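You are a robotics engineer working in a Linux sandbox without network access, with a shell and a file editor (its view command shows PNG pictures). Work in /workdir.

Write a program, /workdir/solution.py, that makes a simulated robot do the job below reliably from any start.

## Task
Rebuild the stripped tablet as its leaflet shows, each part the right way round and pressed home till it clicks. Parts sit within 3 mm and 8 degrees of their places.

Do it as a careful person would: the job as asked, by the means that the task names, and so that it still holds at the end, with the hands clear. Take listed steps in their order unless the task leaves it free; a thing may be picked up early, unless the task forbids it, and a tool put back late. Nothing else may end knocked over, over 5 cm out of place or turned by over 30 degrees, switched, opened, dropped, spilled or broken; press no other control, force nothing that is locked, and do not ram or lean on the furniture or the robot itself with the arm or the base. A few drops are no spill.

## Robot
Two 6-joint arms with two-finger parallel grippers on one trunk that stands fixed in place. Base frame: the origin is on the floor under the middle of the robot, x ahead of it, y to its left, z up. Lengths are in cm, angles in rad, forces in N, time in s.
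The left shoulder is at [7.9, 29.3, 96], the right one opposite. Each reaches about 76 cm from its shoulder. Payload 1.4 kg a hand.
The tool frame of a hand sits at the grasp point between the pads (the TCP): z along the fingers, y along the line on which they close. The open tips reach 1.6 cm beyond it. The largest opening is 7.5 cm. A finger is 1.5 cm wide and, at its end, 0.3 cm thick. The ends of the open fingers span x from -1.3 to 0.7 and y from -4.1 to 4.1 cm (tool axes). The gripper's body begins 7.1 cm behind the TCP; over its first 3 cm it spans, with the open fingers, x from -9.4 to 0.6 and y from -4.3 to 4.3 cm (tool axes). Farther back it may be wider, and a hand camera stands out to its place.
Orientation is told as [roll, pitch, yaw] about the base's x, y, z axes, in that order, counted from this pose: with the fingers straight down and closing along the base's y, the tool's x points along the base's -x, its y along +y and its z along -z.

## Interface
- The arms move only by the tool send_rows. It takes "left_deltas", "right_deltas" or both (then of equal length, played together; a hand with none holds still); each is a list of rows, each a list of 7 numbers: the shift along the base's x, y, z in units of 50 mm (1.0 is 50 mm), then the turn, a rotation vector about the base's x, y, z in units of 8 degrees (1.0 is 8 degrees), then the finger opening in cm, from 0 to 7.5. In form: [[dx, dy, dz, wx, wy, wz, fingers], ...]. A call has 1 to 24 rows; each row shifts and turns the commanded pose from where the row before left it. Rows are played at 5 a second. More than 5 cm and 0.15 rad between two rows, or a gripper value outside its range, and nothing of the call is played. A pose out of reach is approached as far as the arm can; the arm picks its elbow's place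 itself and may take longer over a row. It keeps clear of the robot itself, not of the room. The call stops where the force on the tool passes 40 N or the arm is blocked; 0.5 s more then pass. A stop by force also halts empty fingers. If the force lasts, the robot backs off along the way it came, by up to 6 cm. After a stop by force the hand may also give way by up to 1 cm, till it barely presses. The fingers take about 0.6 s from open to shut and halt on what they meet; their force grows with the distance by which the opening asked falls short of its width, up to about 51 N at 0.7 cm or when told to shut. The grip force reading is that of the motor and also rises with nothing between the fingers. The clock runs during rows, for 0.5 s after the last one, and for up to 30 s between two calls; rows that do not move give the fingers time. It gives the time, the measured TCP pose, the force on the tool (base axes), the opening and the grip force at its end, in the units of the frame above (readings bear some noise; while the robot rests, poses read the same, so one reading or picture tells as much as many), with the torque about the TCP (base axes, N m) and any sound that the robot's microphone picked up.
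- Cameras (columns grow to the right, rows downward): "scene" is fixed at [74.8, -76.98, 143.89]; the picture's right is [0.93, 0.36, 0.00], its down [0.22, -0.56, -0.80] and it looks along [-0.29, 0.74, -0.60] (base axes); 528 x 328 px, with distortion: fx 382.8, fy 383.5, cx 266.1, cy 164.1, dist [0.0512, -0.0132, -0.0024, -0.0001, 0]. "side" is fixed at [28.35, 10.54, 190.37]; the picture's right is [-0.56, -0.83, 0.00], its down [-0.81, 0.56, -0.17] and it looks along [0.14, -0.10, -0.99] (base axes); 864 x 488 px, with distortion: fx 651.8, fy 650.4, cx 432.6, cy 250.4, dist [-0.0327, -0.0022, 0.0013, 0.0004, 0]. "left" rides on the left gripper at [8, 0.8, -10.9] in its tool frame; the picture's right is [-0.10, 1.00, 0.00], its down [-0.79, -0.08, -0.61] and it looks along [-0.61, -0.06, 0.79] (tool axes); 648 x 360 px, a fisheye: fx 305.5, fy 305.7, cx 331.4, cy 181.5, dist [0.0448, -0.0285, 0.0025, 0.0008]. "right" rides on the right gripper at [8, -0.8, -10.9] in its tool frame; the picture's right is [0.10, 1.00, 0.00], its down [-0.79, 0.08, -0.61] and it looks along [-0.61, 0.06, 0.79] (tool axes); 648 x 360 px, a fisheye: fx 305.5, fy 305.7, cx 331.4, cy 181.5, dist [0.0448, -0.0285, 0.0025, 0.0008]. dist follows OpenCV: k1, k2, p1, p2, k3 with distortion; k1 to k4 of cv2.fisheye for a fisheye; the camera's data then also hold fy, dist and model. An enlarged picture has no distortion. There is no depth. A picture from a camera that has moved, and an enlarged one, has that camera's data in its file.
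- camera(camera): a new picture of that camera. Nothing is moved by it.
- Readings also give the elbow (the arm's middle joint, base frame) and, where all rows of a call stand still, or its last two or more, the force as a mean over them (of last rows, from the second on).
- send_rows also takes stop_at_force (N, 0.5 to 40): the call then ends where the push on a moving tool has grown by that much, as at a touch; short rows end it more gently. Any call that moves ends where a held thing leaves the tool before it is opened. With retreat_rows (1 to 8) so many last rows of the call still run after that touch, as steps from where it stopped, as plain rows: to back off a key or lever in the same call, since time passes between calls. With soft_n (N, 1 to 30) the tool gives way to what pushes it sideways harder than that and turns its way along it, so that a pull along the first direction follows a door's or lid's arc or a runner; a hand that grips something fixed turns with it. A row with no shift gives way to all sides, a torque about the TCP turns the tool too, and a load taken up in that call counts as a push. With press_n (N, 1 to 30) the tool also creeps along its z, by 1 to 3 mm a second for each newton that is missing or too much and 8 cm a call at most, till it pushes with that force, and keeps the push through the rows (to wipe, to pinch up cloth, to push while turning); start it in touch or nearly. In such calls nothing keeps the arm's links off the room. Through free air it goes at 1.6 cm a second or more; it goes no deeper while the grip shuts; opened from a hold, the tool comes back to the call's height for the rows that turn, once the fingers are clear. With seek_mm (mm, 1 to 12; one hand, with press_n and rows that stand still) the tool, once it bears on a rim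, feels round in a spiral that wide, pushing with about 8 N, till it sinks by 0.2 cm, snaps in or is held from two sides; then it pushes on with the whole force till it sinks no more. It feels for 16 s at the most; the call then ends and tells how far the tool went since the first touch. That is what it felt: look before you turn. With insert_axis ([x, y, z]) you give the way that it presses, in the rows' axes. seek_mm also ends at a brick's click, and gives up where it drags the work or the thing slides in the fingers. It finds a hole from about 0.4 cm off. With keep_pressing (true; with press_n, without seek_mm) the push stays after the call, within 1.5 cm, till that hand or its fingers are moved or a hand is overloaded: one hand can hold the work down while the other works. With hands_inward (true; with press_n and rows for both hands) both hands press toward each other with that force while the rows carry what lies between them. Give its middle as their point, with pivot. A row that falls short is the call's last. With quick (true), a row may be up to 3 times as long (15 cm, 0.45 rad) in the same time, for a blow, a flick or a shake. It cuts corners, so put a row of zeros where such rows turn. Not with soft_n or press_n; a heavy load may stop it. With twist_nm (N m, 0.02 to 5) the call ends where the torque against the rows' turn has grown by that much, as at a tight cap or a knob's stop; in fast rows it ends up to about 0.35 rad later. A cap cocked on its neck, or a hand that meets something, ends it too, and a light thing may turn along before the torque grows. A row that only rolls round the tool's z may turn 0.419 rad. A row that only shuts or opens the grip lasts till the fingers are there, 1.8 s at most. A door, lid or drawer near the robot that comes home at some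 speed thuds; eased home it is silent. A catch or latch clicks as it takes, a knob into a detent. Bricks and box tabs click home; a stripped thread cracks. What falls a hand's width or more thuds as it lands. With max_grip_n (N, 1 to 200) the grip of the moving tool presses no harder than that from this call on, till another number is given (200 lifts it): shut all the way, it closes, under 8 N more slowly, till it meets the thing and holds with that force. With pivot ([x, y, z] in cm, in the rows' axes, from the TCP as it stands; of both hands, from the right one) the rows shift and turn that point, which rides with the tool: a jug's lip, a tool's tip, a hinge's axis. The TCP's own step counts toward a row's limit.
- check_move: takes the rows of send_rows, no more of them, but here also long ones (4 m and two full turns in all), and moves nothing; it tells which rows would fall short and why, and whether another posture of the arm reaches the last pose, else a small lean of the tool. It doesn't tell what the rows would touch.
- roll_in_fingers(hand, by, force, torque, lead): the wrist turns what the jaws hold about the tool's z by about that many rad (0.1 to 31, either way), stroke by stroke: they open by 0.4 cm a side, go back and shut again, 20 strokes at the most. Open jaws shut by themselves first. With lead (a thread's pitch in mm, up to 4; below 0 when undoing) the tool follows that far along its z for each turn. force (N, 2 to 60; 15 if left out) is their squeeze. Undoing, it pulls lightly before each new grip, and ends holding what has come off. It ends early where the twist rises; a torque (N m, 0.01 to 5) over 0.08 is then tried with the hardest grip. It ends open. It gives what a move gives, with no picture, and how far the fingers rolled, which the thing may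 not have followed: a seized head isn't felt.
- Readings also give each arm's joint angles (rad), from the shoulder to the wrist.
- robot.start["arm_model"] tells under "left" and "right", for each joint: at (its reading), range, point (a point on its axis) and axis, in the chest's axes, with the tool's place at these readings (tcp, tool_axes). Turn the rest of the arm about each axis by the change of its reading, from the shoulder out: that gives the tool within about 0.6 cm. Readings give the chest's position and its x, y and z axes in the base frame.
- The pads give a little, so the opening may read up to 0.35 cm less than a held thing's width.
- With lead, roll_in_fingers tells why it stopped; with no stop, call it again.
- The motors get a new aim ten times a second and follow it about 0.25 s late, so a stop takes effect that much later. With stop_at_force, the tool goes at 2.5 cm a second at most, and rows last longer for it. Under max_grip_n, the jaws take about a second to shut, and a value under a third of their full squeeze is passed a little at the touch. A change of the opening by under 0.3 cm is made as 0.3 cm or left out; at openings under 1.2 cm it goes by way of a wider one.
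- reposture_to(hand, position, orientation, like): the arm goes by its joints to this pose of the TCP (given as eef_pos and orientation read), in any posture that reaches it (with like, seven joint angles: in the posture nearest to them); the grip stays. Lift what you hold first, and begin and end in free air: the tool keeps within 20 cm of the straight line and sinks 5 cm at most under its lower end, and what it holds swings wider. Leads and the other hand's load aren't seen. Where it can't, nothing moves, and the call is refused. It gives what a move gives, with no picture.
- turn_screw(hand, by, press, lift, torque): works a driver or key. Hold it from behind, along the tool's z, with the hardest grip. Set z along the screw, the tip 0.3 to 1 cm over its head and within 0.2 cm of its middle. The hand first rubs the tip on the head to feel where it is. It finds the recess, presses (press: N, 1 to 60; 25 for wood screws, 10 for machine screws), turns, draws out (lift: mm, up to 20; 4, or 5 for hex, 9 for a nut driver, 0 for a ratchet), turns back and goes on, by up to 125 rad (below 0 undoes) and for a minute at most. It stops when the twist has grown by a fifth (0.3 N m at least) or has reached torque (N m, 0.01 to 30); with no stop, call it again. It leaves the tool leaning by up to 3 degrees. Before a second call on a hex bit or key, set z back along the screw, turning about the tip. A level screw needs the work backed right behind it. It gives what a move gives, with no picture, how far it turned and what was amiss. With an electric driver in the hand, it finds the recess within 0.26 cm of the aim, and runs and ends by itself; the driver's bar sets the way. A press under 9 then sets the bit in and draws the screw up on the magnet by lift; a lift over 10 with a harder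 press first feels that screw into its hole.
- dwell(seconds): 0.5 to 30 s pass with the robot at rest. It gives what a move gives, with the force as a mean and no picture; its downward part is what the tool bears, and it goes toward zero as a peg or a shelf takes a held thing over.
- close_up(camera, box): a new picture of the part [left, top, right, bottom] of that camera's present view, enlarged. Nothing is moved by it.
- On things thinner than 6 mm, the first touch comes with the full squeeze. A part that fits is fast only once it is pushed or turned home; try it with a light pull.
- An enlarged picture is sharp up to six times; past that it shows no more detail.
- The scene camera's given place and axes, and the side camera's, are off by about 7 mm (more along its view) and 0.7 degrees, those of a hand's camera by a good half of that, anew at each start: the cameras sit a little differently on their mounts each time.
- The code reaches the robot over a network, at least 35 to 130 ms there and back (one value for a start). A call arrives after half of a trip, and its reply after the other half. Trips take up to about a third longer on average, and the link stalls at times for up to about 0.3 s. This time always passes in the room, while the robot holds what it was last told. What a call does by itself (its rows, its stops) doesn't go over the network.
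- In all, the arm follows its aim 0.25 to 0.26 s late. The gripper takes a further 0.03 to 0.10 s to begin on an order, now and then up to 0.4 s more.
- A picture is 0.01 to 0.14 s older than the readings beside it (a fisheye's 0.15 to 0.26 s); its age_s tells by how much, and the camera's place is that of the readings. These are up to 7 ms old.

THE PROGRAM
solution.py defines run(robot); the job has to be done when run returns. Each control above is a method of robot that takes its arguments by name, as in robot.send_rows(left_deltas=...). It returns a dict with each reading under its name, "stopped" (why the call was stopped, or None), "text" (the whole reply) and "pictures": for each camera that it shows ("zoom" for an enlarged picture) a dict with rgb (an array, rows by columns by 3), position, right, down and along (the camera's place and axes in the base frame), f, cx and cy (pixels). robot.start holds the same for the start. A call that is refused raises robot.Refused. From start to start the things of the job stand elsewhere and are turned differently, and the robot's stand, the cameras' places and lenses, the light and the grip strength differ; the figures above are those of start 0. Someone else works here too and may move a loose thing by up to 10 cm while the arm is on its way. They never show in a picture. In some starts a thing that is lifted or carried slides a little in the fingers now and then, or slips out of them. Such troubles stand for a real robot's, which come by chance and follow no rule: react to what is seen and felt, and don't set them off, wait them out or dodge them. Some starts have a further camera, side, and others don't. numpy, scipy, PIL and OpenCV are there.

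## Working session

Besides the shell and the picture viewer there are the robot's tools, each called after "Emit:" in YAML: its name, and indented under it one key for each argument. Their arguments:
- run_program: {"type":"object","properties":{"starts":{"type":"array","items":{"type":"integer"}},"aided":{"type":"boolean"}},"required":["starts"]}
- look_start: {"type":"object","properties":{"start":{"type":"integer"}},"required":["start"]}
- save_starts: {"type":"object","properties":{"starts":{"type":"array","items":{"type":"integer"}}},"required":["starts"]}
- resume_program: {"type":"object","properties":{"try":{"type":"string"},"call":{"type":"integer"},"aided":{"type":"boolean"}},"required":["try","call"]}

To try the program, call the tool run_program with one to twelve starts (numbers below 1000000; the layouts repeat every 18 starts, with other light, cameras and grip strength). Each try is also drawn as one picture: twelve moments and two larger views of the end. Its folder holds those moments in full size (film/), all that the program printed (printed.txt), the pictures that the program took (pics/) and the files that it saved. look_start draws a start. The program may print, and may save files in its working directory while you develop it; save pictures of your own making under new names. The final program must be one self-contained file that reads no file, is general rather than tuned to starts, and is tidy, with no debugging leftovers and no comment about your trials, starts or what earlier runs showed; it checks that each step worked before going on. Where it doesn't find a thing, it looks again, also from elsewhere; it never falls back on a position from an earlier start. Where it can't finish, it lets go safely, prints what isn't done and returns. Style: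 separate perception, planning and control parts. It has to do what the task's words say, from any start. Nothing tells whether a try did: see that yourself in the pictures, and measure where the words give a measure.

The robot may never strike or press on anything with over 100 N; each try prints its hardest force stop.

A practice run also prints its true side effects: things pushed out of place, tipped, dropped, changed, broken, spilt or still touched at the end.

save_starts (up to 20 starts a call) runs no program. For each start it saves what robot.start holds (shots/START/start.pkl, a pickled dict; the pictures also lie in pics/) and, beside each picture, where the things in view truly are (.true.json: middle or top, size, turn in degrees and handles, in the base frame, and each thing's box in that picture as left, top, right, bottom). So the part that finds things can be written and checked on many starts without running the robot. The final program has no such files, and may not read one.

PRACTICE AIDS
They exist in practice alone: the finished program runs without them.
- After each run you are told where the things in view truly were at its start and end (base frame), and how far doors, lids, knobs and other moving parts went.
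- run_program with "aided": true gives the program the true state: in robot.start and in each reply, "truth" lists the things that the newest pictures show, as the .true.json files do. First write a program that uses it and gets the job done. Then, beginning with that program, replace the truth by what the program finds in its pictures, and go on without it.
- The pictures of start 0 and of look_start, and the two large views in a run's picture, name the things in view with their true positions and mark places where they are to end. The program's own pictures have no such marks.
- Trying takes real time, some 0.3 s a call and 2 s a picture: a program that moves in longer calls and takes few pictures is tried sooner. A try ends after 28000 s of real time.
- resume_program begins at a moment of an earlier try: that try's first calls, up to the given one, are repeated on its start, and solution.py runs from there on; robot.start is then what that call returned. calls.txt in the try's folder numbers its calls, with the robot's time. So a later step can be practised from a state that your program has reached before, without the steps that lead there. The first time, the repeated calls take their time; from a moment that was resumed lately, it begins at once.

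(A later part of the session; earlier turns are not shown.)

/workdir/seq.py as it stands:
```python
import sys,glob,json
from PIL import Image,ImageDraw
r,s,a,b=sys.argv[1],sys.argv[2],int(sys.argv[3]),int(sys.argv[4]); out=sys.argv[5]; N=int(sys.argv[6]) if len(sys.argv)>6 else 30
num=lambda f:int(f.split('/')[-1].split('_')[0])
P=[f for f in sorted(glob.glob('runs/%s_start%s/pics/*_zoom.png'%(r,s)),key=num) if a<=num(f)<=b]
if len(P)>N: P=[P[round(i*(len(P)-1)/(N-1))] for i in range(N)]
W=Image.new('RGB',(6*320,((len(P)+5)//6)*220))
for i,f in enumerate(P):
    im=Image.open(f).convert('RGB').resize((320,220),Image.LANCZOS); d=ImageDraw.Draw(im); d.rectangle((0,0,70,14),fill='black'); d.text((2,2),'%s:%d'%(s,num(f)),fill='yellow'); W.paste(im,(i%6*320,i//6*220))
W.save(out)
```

View /workdir/v/a.png

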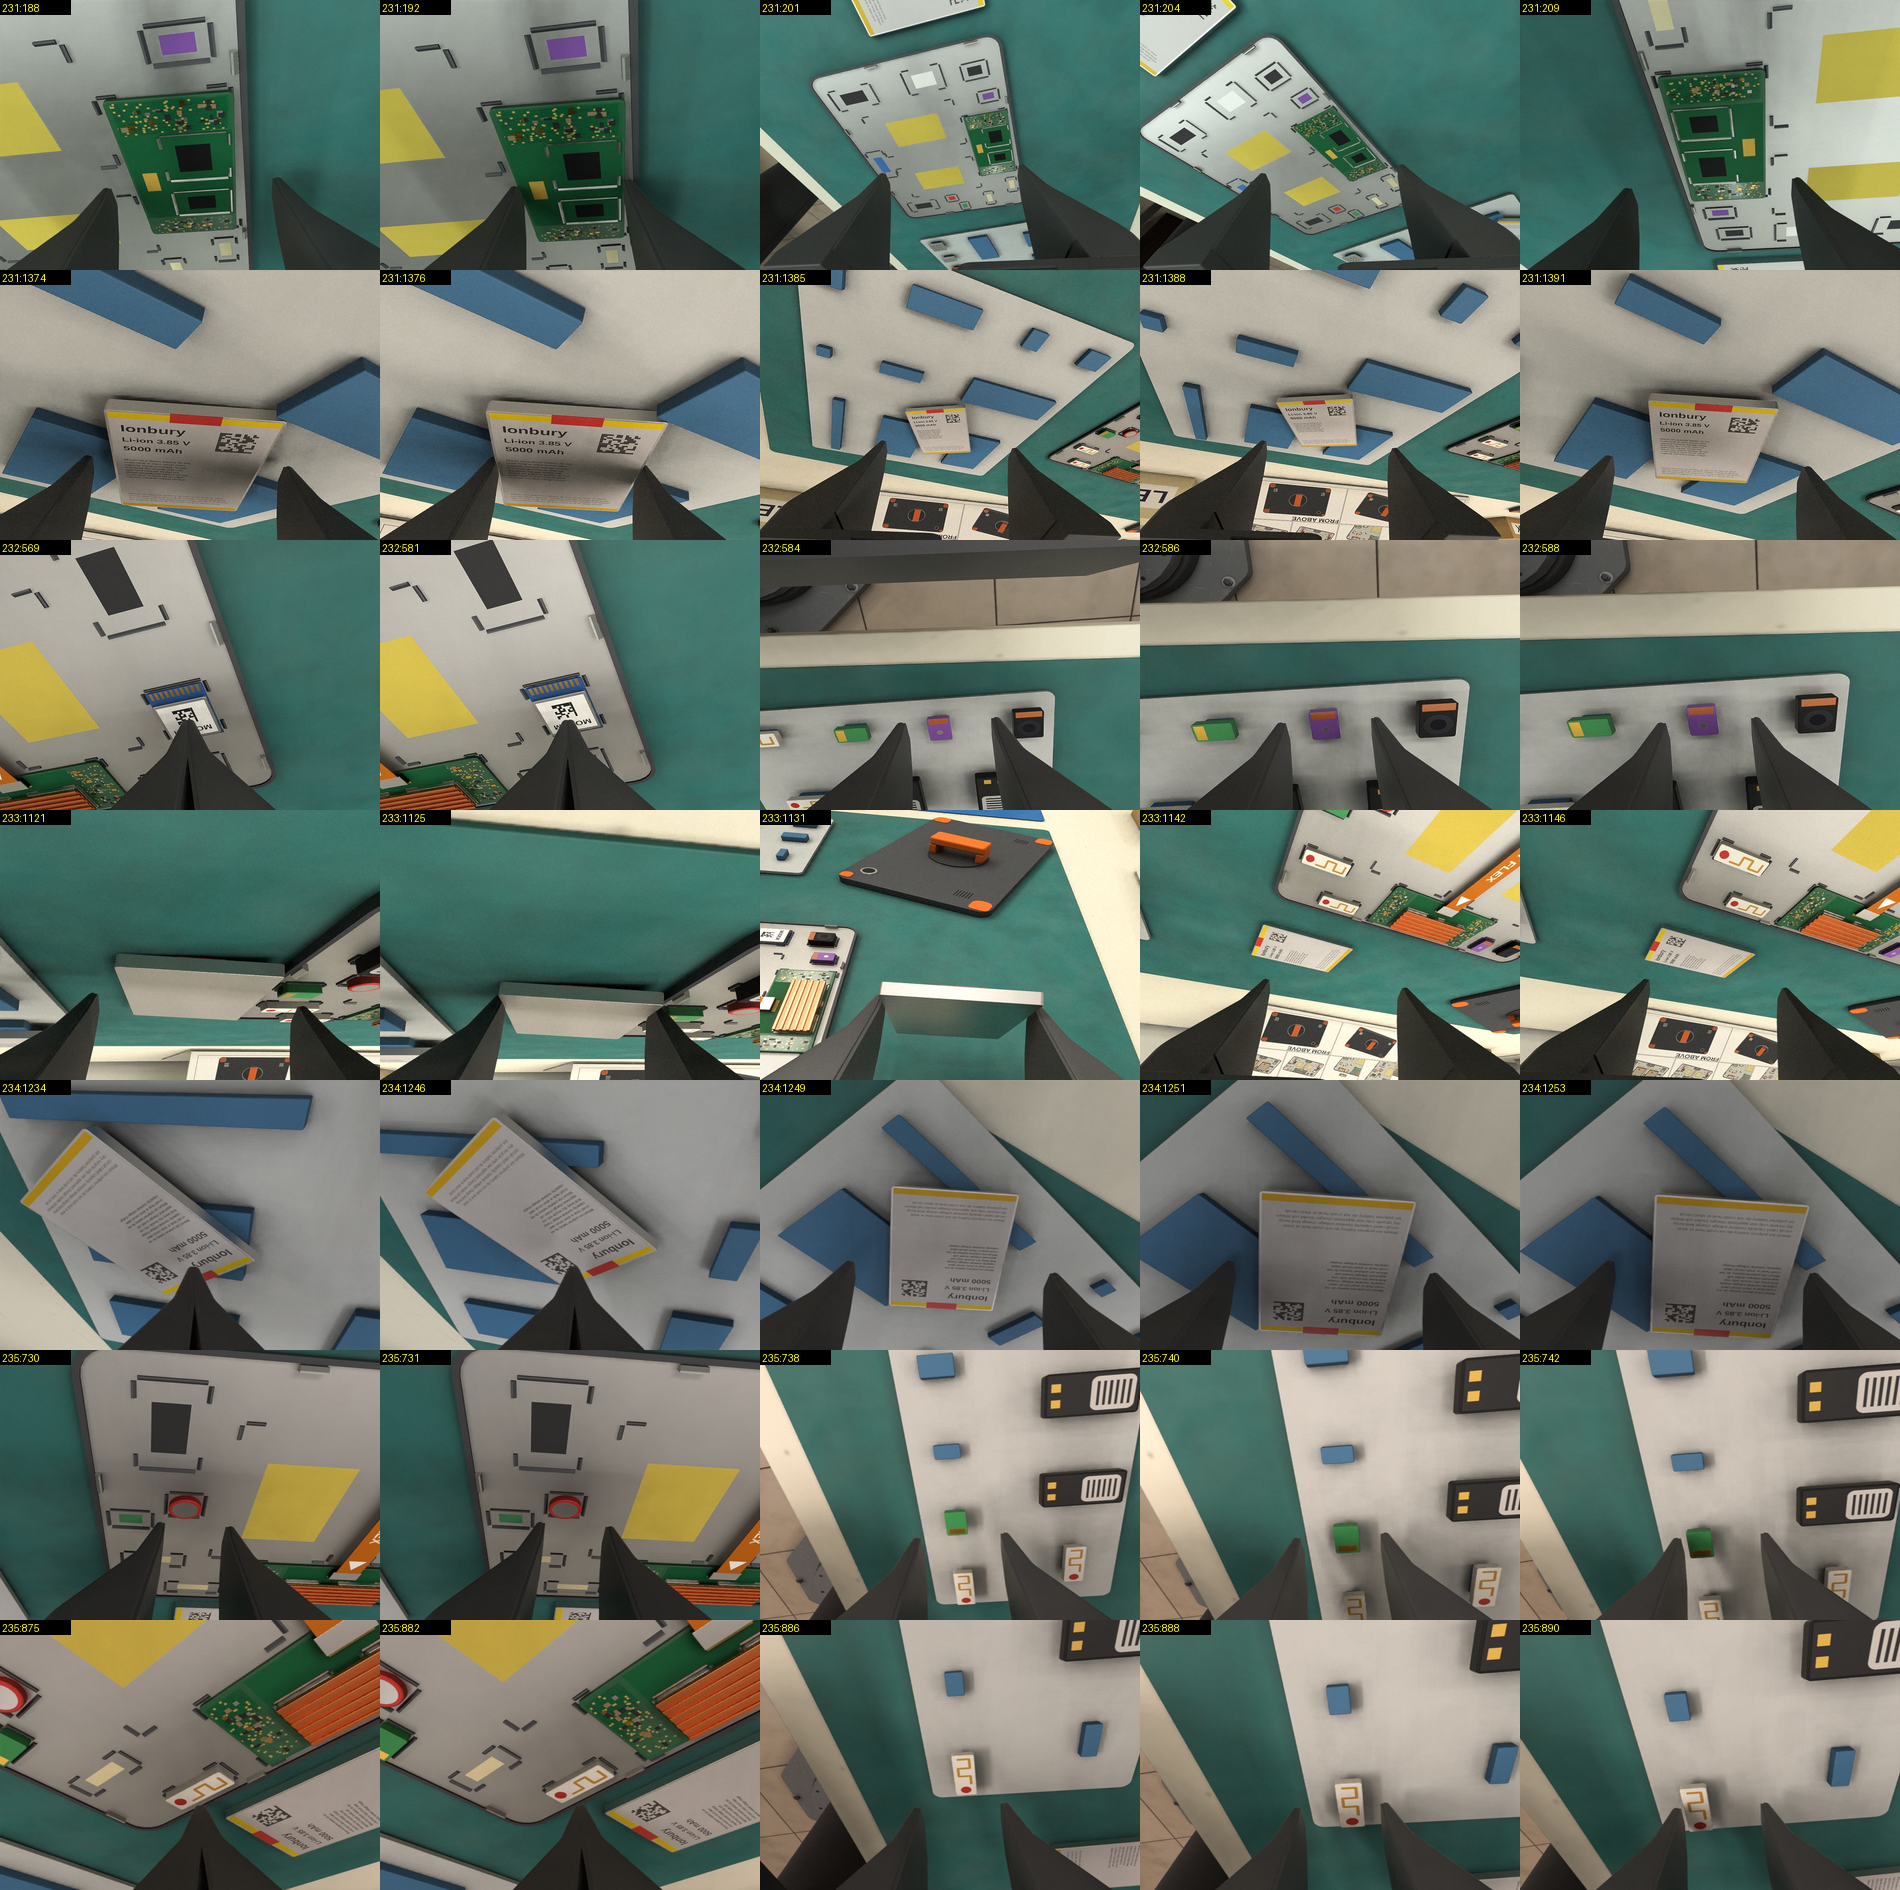

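View /workdir/v/b.png

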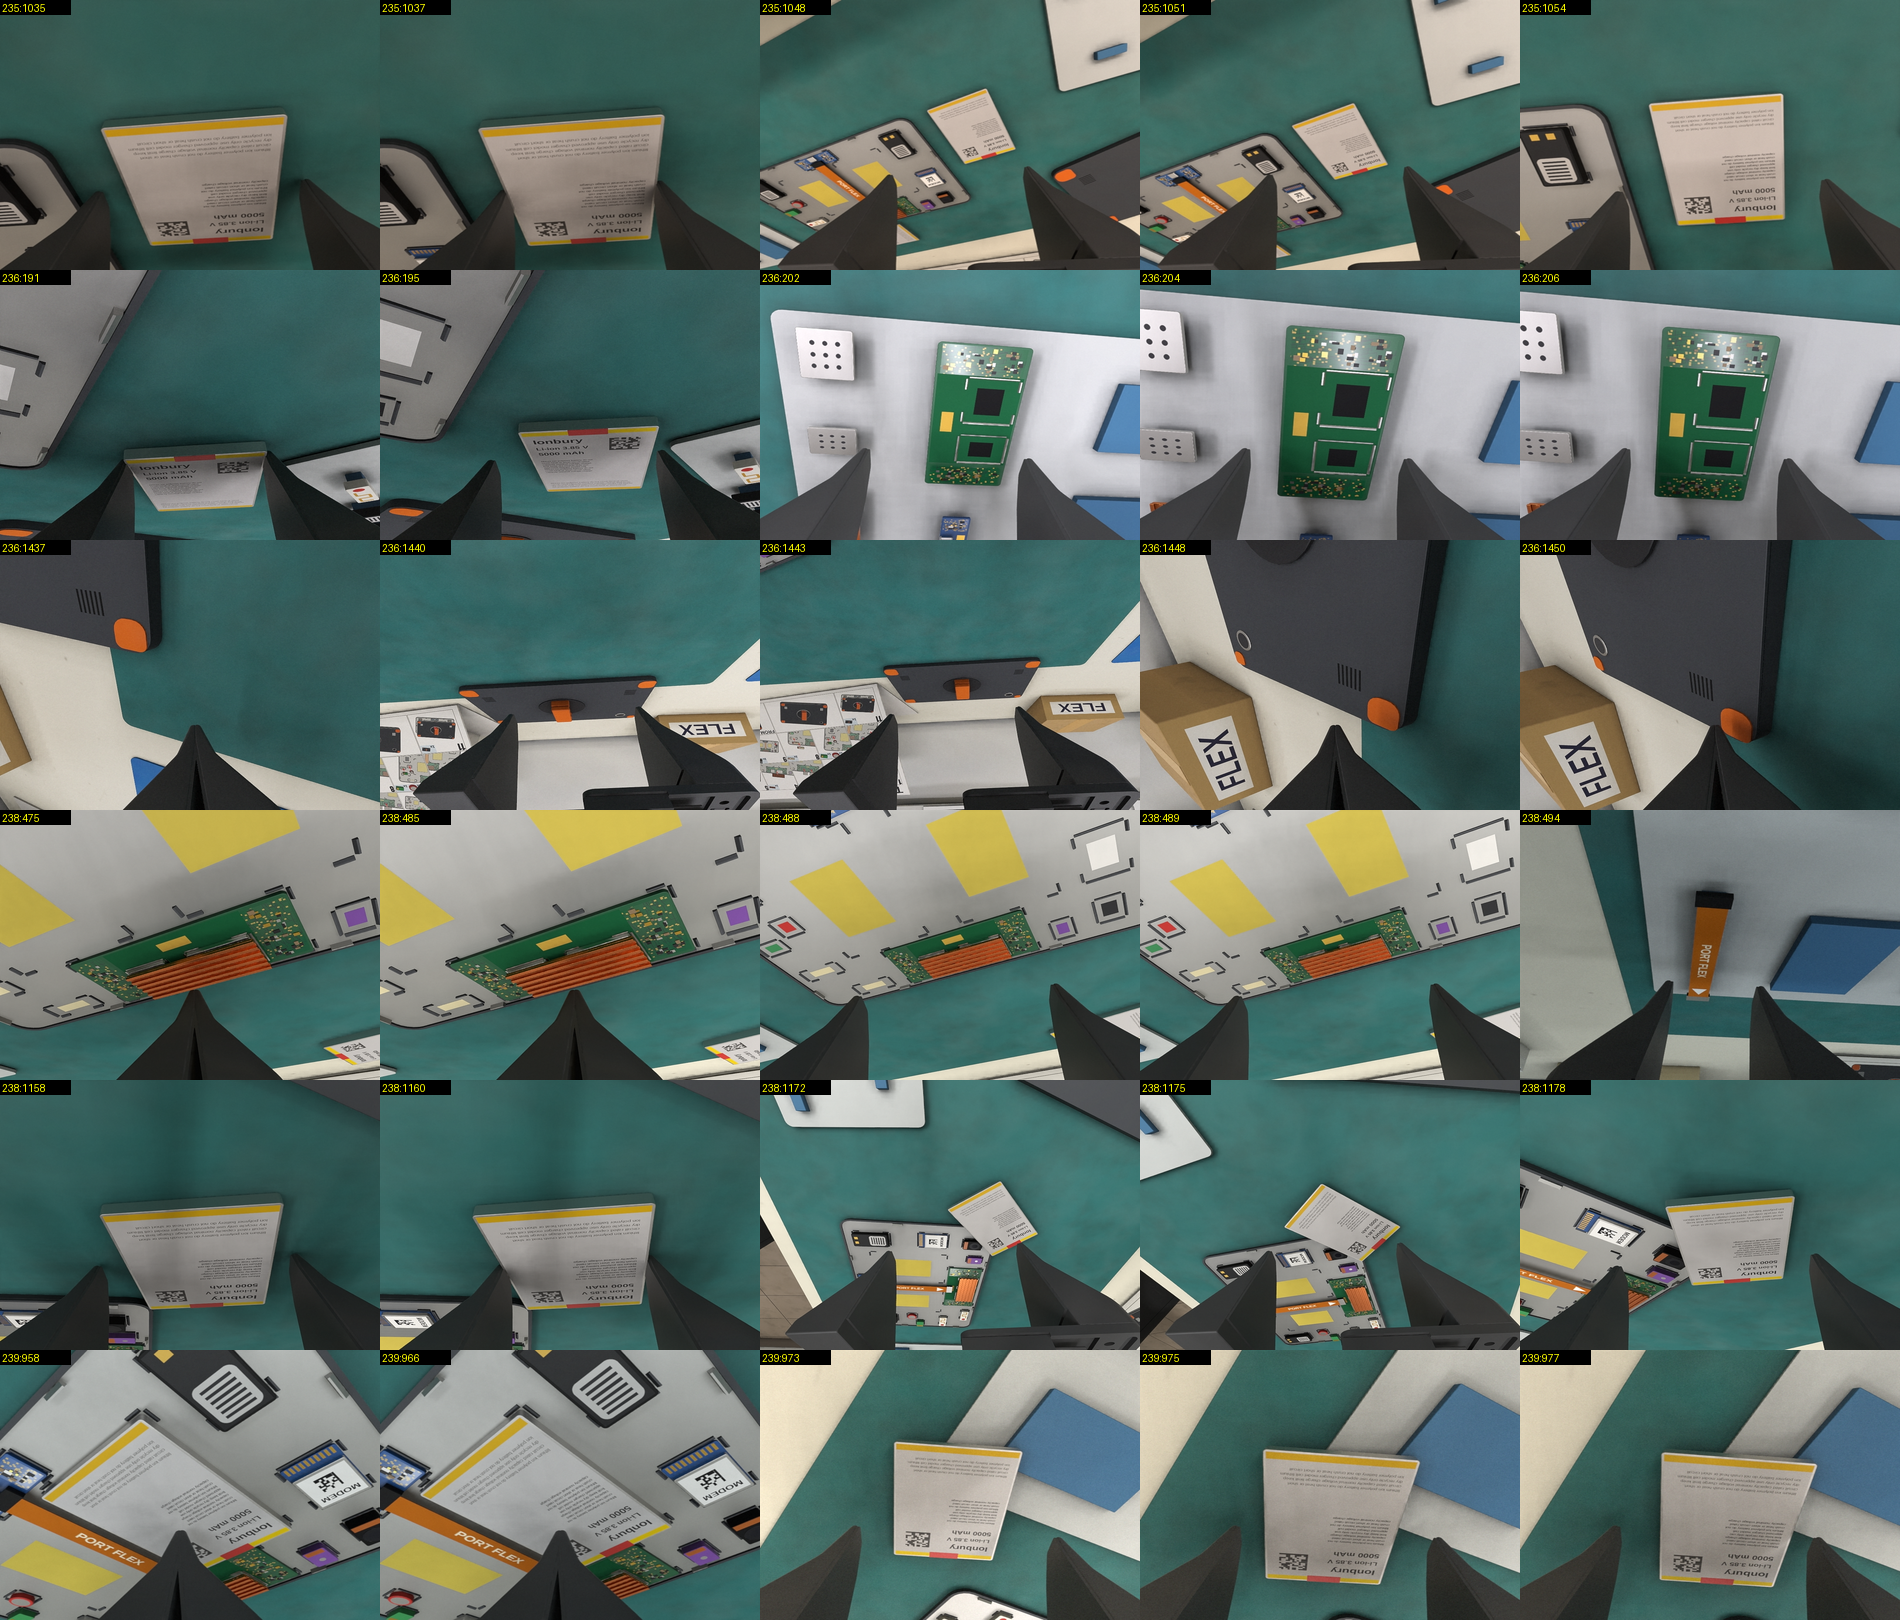

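View /workdir/v/c.png

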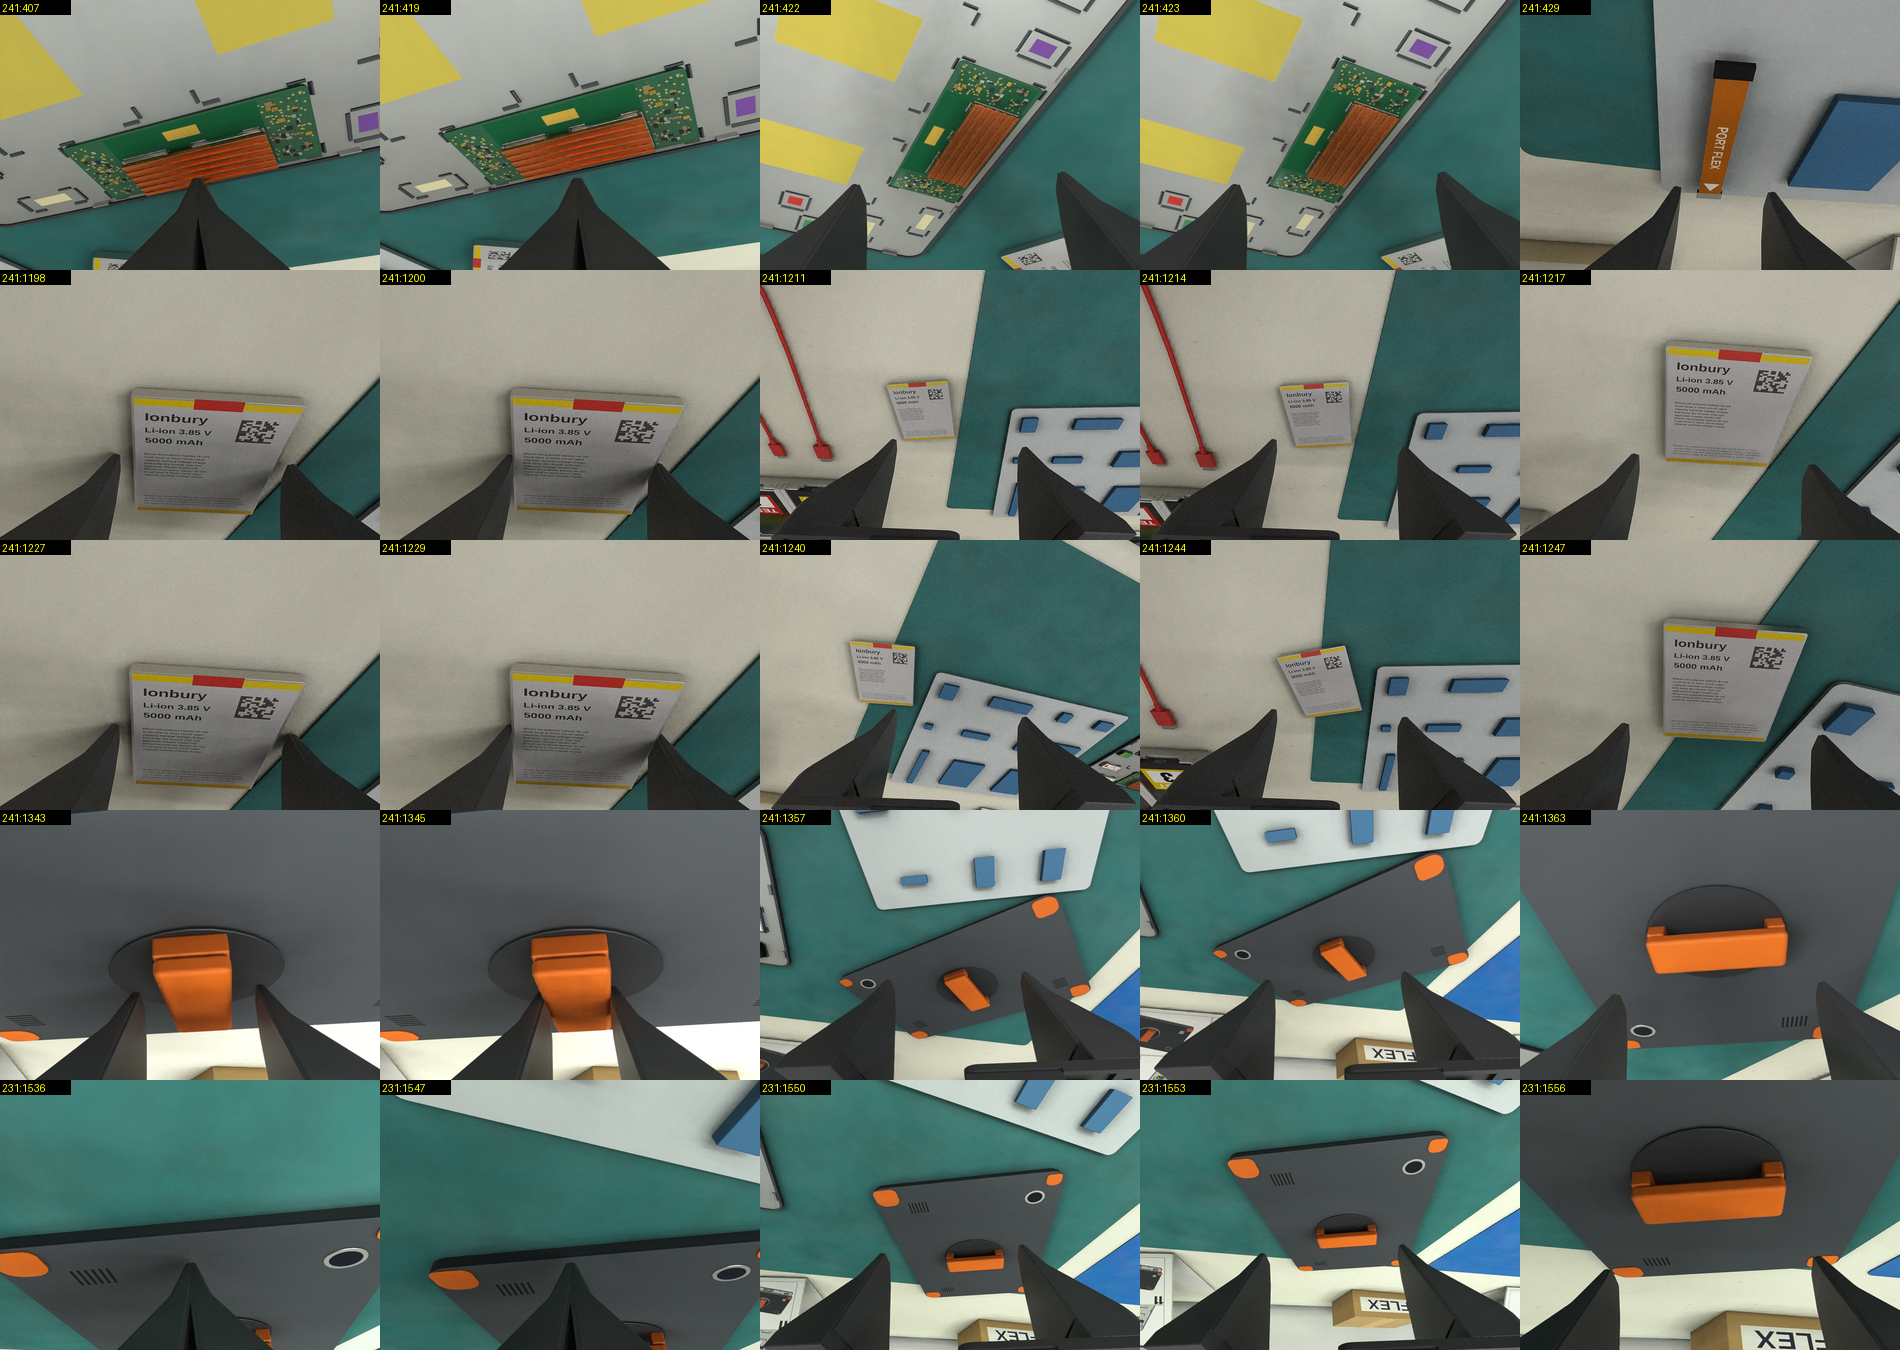

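```bash
cd /workdir; python seq.py 058 233 1030 1200 v/a.png 36; python seq.py 058 235 1190 1320 v/b.png 30; for s in 230 231 232 233 234 235 236 237 238 239 240 241; do echo $s $(cat runs/058_start$s/printed.txt | tr '\n' '|' | cut -c1-200); cmp -s runs/058_start$s/solution.py solution.py || echo differs; done; python tidy.py 2>&1 | tail -5; cmp solution.py final_058.py && echo same
```

```text
230 Done: every part has clicked home.|
231 Done: every part has clicked home.|
232 Done: every part has clicked home.|
233 Done: every part has clicked home.|
234 Done: every part has clicked home.|
235 Done: every part has clicked home.|
236 Done: every part has clicked home.|
237 Done: every part has clicked home.|
238 Done: every part has clicked home.|
239 Done: every part has clicked home.|
240 Done: every part has clicked home.|
241 Done: every part has clicked home.|
once attrs: []
imports: []
long: []
words: [(894, '"""The standard deviation that is left in the error."""')]
blank: [] trail []
same
```

View /workdir/v/a.png

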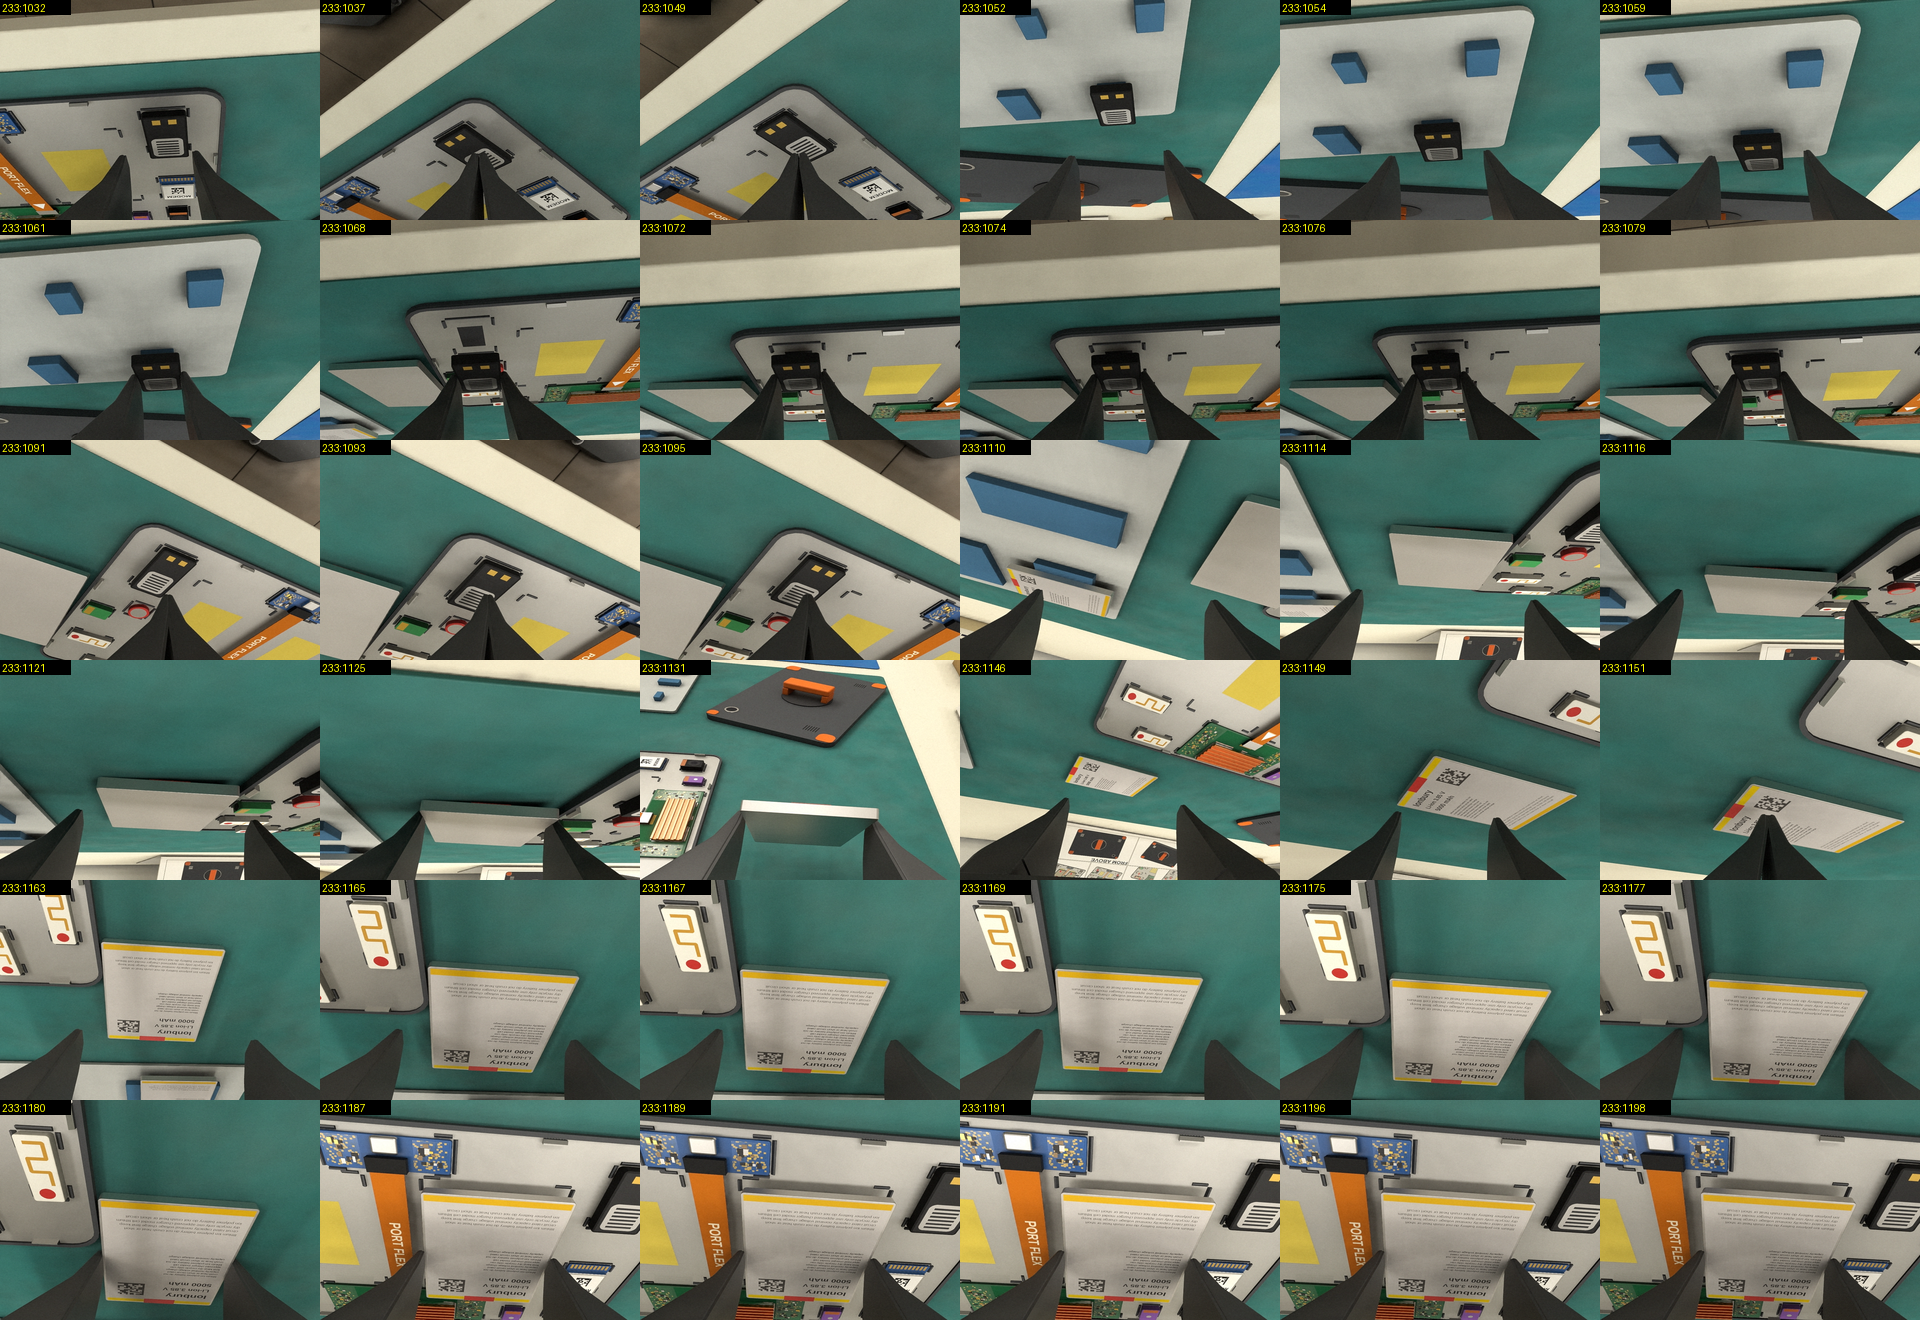

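View /workdir/v/b.png

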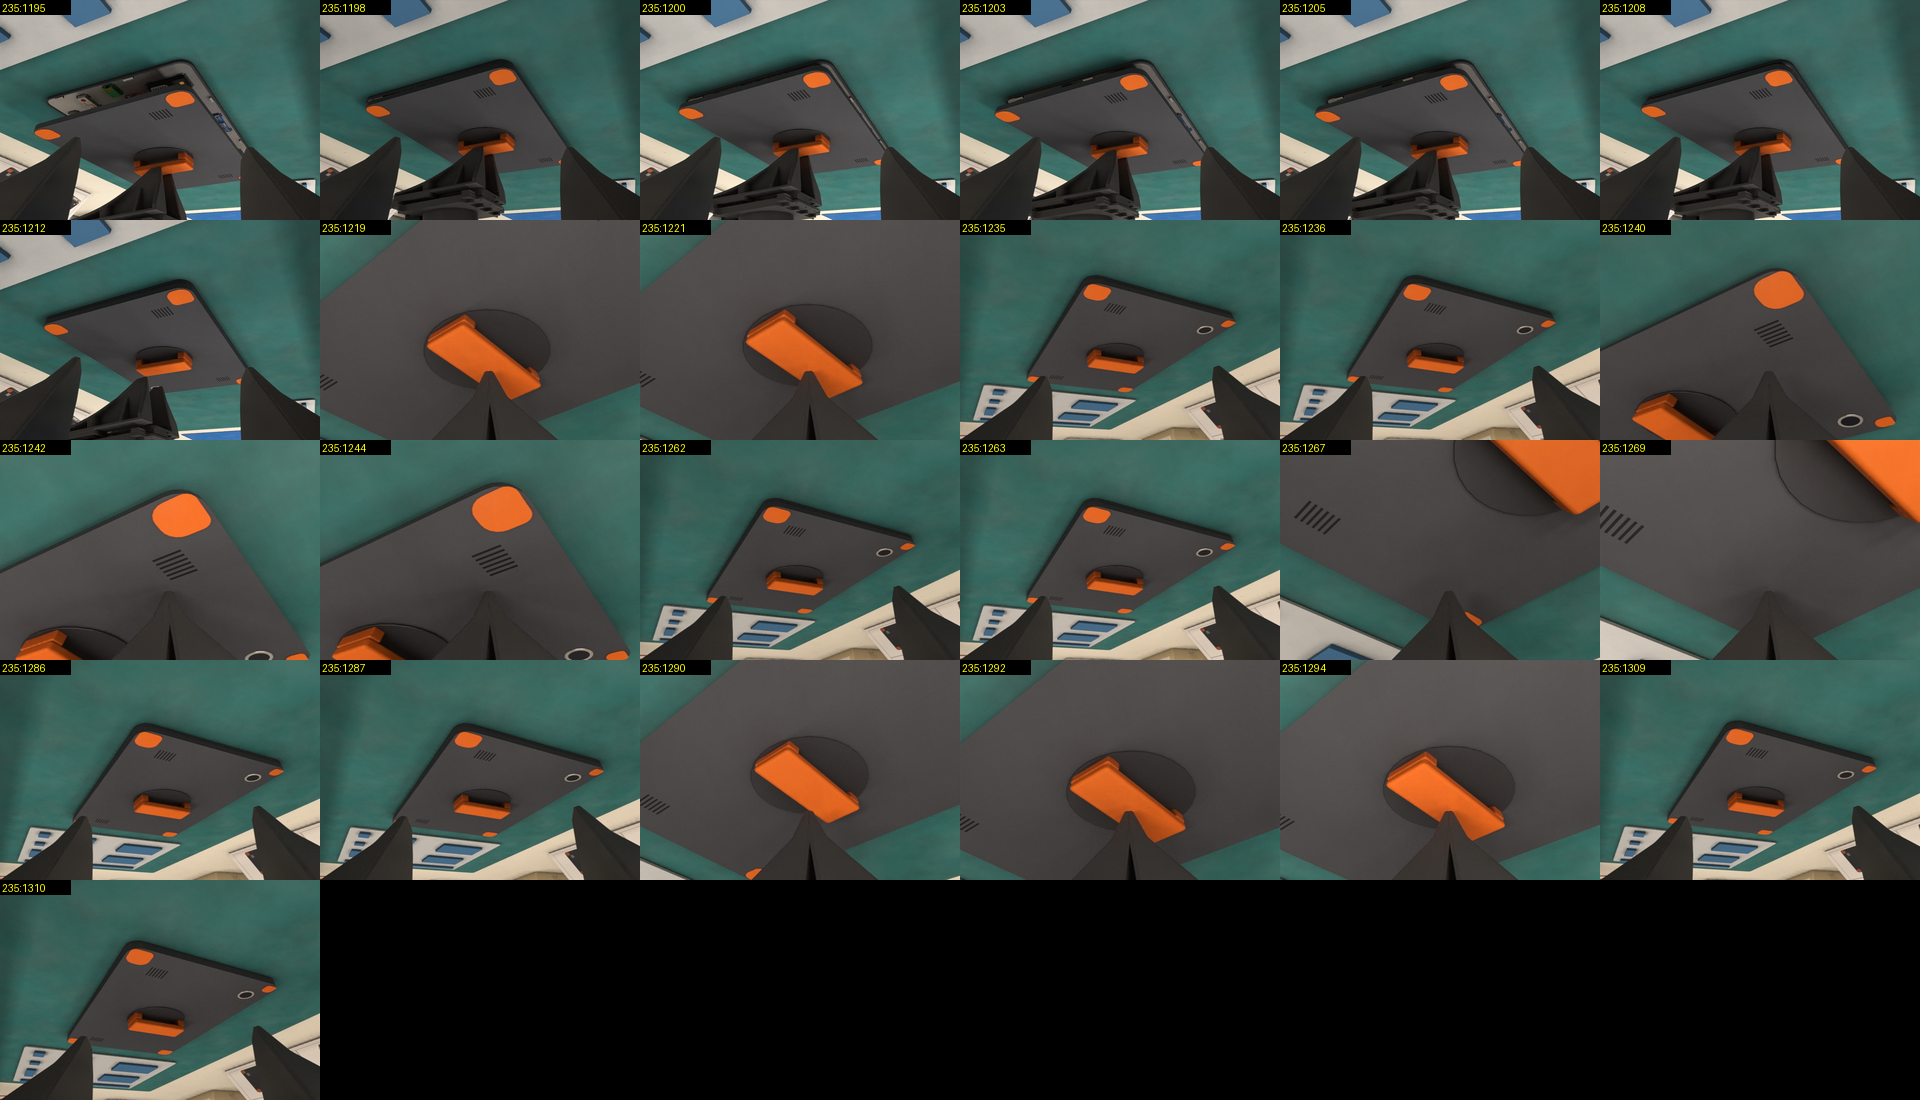

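```bash
cd /workdir; grep -n -i "click" solution.py | cut -c1-170; ls runs/058_start233/pics | head -8
```

```text
352:PROUD = 0.11            # a part stands this far above its seat till it clicks
968:        self.fixed = False      # it has clicked home
1702:        self.clicks = 0
1703:        self.latched = False    # the part has clicked and not popped loose since
1708:            for sound in re.findall(r"snap|click|pop", line):
1709:                self.clicks += sound != "pop"
2326:        """Push a thing down at a spot in short, ever firmer strokes till it clicks."""
2336:        arm, clicks = poke.arm, self.ear.clicks
2341:            for force in itertools.takewhile(lambda _: self.ear.clicks == clicks, forces):
2708:        tried = []      # for each press since the part was laid down, whether it clicked
2720:            if self.ear.clicks and exhausted and not any(tried[1:]) and off < SETTLED:
2721:                self.refasten(thing)    # it clicked before and goes no deeper, so it was another part that popped
2728:            thing.firm, clicks = True, self.ear.clicks
2730:            tried.append(self.ear.clicks > clicks)
2734:        self.trouble = "it did not click home"
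2738:        """Something has popped loose while a part was handled: press its neighbours till one clicks."""
2747:        clicks = self.ear.clicks
2754:        self.ear.clicks = clicks
2766:        """After a click, see that the part lies in its seat; if in doubt, look again from elsewhere."""
2775:                thing.rest(self.shell, home, True)      # the click tells more than a vague view
2811:            print("Done: every part has clicked home.")
000_left.json
000_left.png
000_right.json
000_right.png
000_scene.json
000_scene.png
000_side.json
000_side.png
```

View /workdir/runs/058_start233/film/00_0s.png

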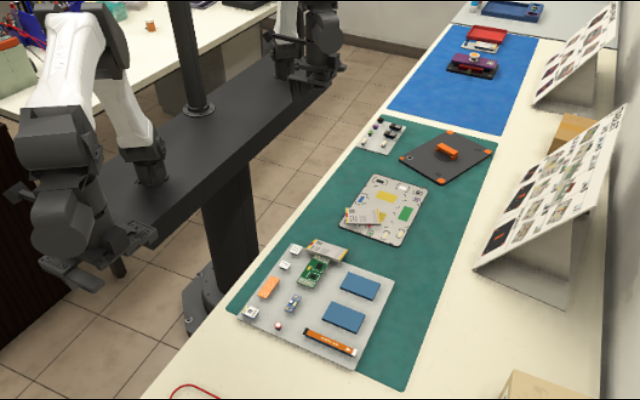

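```bash
cd /workdir; python seq.py 058 233 60 240 v/a.png 36; sed -n 1695,1716p solution.py; sed -n 2322,2352p solution.py; sed -n 2700,2816p solution.py
```

```text
class Ear:
    """What the microphone has told since a part was taken in hand."""

    def __init__(self):
        self.forget()

    def forget(self):
        self.clicks = 0
        self.latched = False    # the part has clicked and not popped loose since
        self.strays = 0         # pops that must have come from other parts

    def listen(self, reply):
        for line in re.findall(r"^heard.*", reply.get("text", ""), re.MULTILINE):
            for sound in re.findall(r"snap|click|pop", line):
                self.clicks += sound != "pop"
                self.strays += sound == "pop" and not self.latched
                self.latched = sound != "pop"


class Arm:
    """One arm, steered joint by joint so that each joint's friction can be made up for."""

        arm.sink(arm.hand(anchor)[2, 3] - target()[2, 3] + 0.35, True)
        return -arm.lever(anchor, poke.tip)[2] / STIFFNESS      # the aim's offset for each newton downwards

    def press(self, thing, spot, forces, prefer):
        """Push a thing down at a spot in short, ever firmer strokes till it clicks."""
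        def point():
            return apply(thing.pose, (*spot, thing.model.height(np.array([spot], float))[0]))

        def look():
            self.view(poke.arm, thing.anchor, 3.0)

        poke = self.planner.poke(thing, point(), max(forces), prefer)
        if poke is None:
            raise Setback(f"the {thing.kind} is out of reach")
        arm, clicks = poke.arm, self.ear.clicks
        newton = self.touch(poke, thing, point, look, min(0.3, 0.15 * thing.model.size[:2].min()))
        base = arm.q + arm.lead(SHOULDER)
        try:
            arm.ramp(base + 5 * newton, 2)
            for force in itertools.takewhile(lambda _: self.ear.clicks == clicks, forces):
                aims = [base + share * newton for share in (0.5 * force, force, force, force, 0.5 * force, 5)]
                arm.send(aims, quick=True)
            arm.ramp(arm.rest(), 2)
            arm.sink(-1.2)
        except Setback:     # the arm could push no harder and has drawn back
            self.planner.snags.append(self.errand)
            thing.anchor.jolt(1.0)
        thing.anchor.jolt(0.4)
        return arm

    def slide(self, thing, choices, shift, force, look):
        return frame @ flat(*seat.at)

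    def fit_part(self, seat):
        """Bring a part to its seat and press it home. False if that failed."""
        spare = [t for t in self.scene.things if t.kind == seat.kind and not t.fixed]
        thing = min(spare, key=lambda t: apart(t.pose, self.home(seat)) + 100 * t.lost)
        slack = 1.5 if seat.kind in ("heat sink", "ribbon", "cover") else 1.0
        spots, leniency = HANDLING[seat.kind].spots, 1.0
        tried = []      # for each press since the part was laid down, whether it clicked
        self.ear.forget()

        def step_on():
            nonlocal leniency
            if self.ear.strays and not thing.holder:
                return self.refasten(thing)
            home = self.home(seat)
            off = np.inf if thing.holder or thing.toppled else misfit(thing.model, thing.pose, home) / slack
            if self.ear.latched and off < 0.45:
                return self.check_seated(thing, seat)
            exhausted = len(tried) > len(spots) + any(tried)
            if self.ear.clicks and exhausted and not any(tried[1:]) and off < SETTLED:
                self.refasten(thing)    # it clicked before and goes no deeper, so it was another part that popped
                return self.check_seated(thing, seat)
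            if exhausted or off > (SETTLED if tried else PRESSABLE * leniency):
                leniency = min(leniency + 0.2 * (off < 0.5 and not tried), 1.8)
                tried.clear()
                self.ear.latched = False
                return self.carry(thing, lifted(home, PROUD), SETTLED * slack)
            thing.firm, clicks = True, self.ear.clicks
            self.worker = self.press(thing, spots[len(tried) % len(spots)], STROKES[:4 + bool(tried)], self.worker)
            tried.append(self.ear.clicks > clicks)
            if not self.ear.latched:
                self.look_over(thing)

        self.trouble = "it did not click home"
        return self.persist(thing, step_on) or thing.lost and not all(t.lost for t in spare) and self.fit_part(seat)

    def refasten(self, thing):
        """Something has popped loose while a part was handled: press its neighbours till one clicks."""
        def gap(other):
            beyond = np.abs(apply(inv(other.pose) @ thing.pose, thing.model.points)[:, :2]) - other.model.size[:2] / 2
            return np.linalg.norm(np.maximum(beyond, 0), axis=1).min()

        def bare(other):
            return self.scene.ground(other.pose[None, :3, 3])[0] < other.pose[2, 3] + other.model.high[2] + 0.02

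        neighbours = [t for t in self.scene.things if t.fixed and gap(t) < 2.5 and bare(t)]
        clicks = self.ear.clicks
        for other in sorted(neighbours, key=gap)[:3]:
            self.ear.latched = False
            self.press(other, HANDLING[other.kind].spots[0], STROKES[:4], self.worker)
            if self.ear.latched:
                break
        self.ear.forget()
        self.ear.clicks = clicks

    def look_over(self, thing, sure=False):
        """See how a part lies after it has been pressed. Returns how well it showed."""
        if thing.kind == "cover":
            self.take_post(self.worker, True)
            self.view(self.worker, self.shell, 3.0)     # first with the cover as a landmark, for the shell hardly shows
            thing.firm = False
            return self.watch(self.worker, thing)
        return self.observe(self.worker, thing, sure=sure)

    def check_seated(self, thing, seat):
        """After a click, see that the part lies in its seat; if in doubt, look again from elsewhere."""
        home = self.home(seat)
        thing.rest(self.shell, home, True)
        thing.fixed = self.look_over(thing, True) > 0.6 and misfit(thing.model, thing.pose, home) < 0.3
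        if not thing.fixed:
            thing.rest(self.shell, home, True)
            covered = thing.kind == "cover"
            self.worker = self.other(self.worker) if covered else self.look_at(home[:3, 3], self.shell, 19)[0]
            if (self.look_over(thing) < 0.75 or covered) and misfit(thing.model, thing.pose, home) < 0.6:
                thing.rest(self.shell, home, True)      # the click tells more than a vague view
        home = self.home(seat)
        thing.fixed = misfit(thing.model, thing.pose, home) < 0.3
        if thing.fixed:
            thing.rest(self.shell, levelled(home @ step(0.6 * unstep(inv(home) @ thing.pose)), home[2, 3]), True)
        self.ear.latched = False
        return thing.fixed

    def finish(self):
        """Let go of everything and take the hands clear."""
        for arm in self.arms * 2:
            with contextlib.suppress(Setback):
                if self.load(arm):
                    self.put_down(self.load(arm))
                if not arm.parked:
                    self.park(arm)
        for arm in self.arms:
            if not arm.parked:
                print(f"The {arm.side} hand could not be taken clear.")

    def run(self):
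        try:
            self.survey()
            self.clear_batteries()
            self.move_shell(self.planner.berth, self.scene.bases["shell"], -3)
            while self.left and self.fit_part(self.left[0]):
                del self.left[0]
            if not self.left and apart(self.shell.pose, self.scene.mat) > 3:
                self.move_shell(self.scene.mat, self.scene.first("cover"), 0)
        except MISHAPS as setback:
            self.trouble = str(setback)
        finally:
            self.finish()
        if self.left:
            print(f"Not done ({self.trouble}): {', '.join(seat.kind for seat in self.left)}.")
        else:
            print("Done: every part has clicked home.")


def run(robot):
    Job(robot).run()
```

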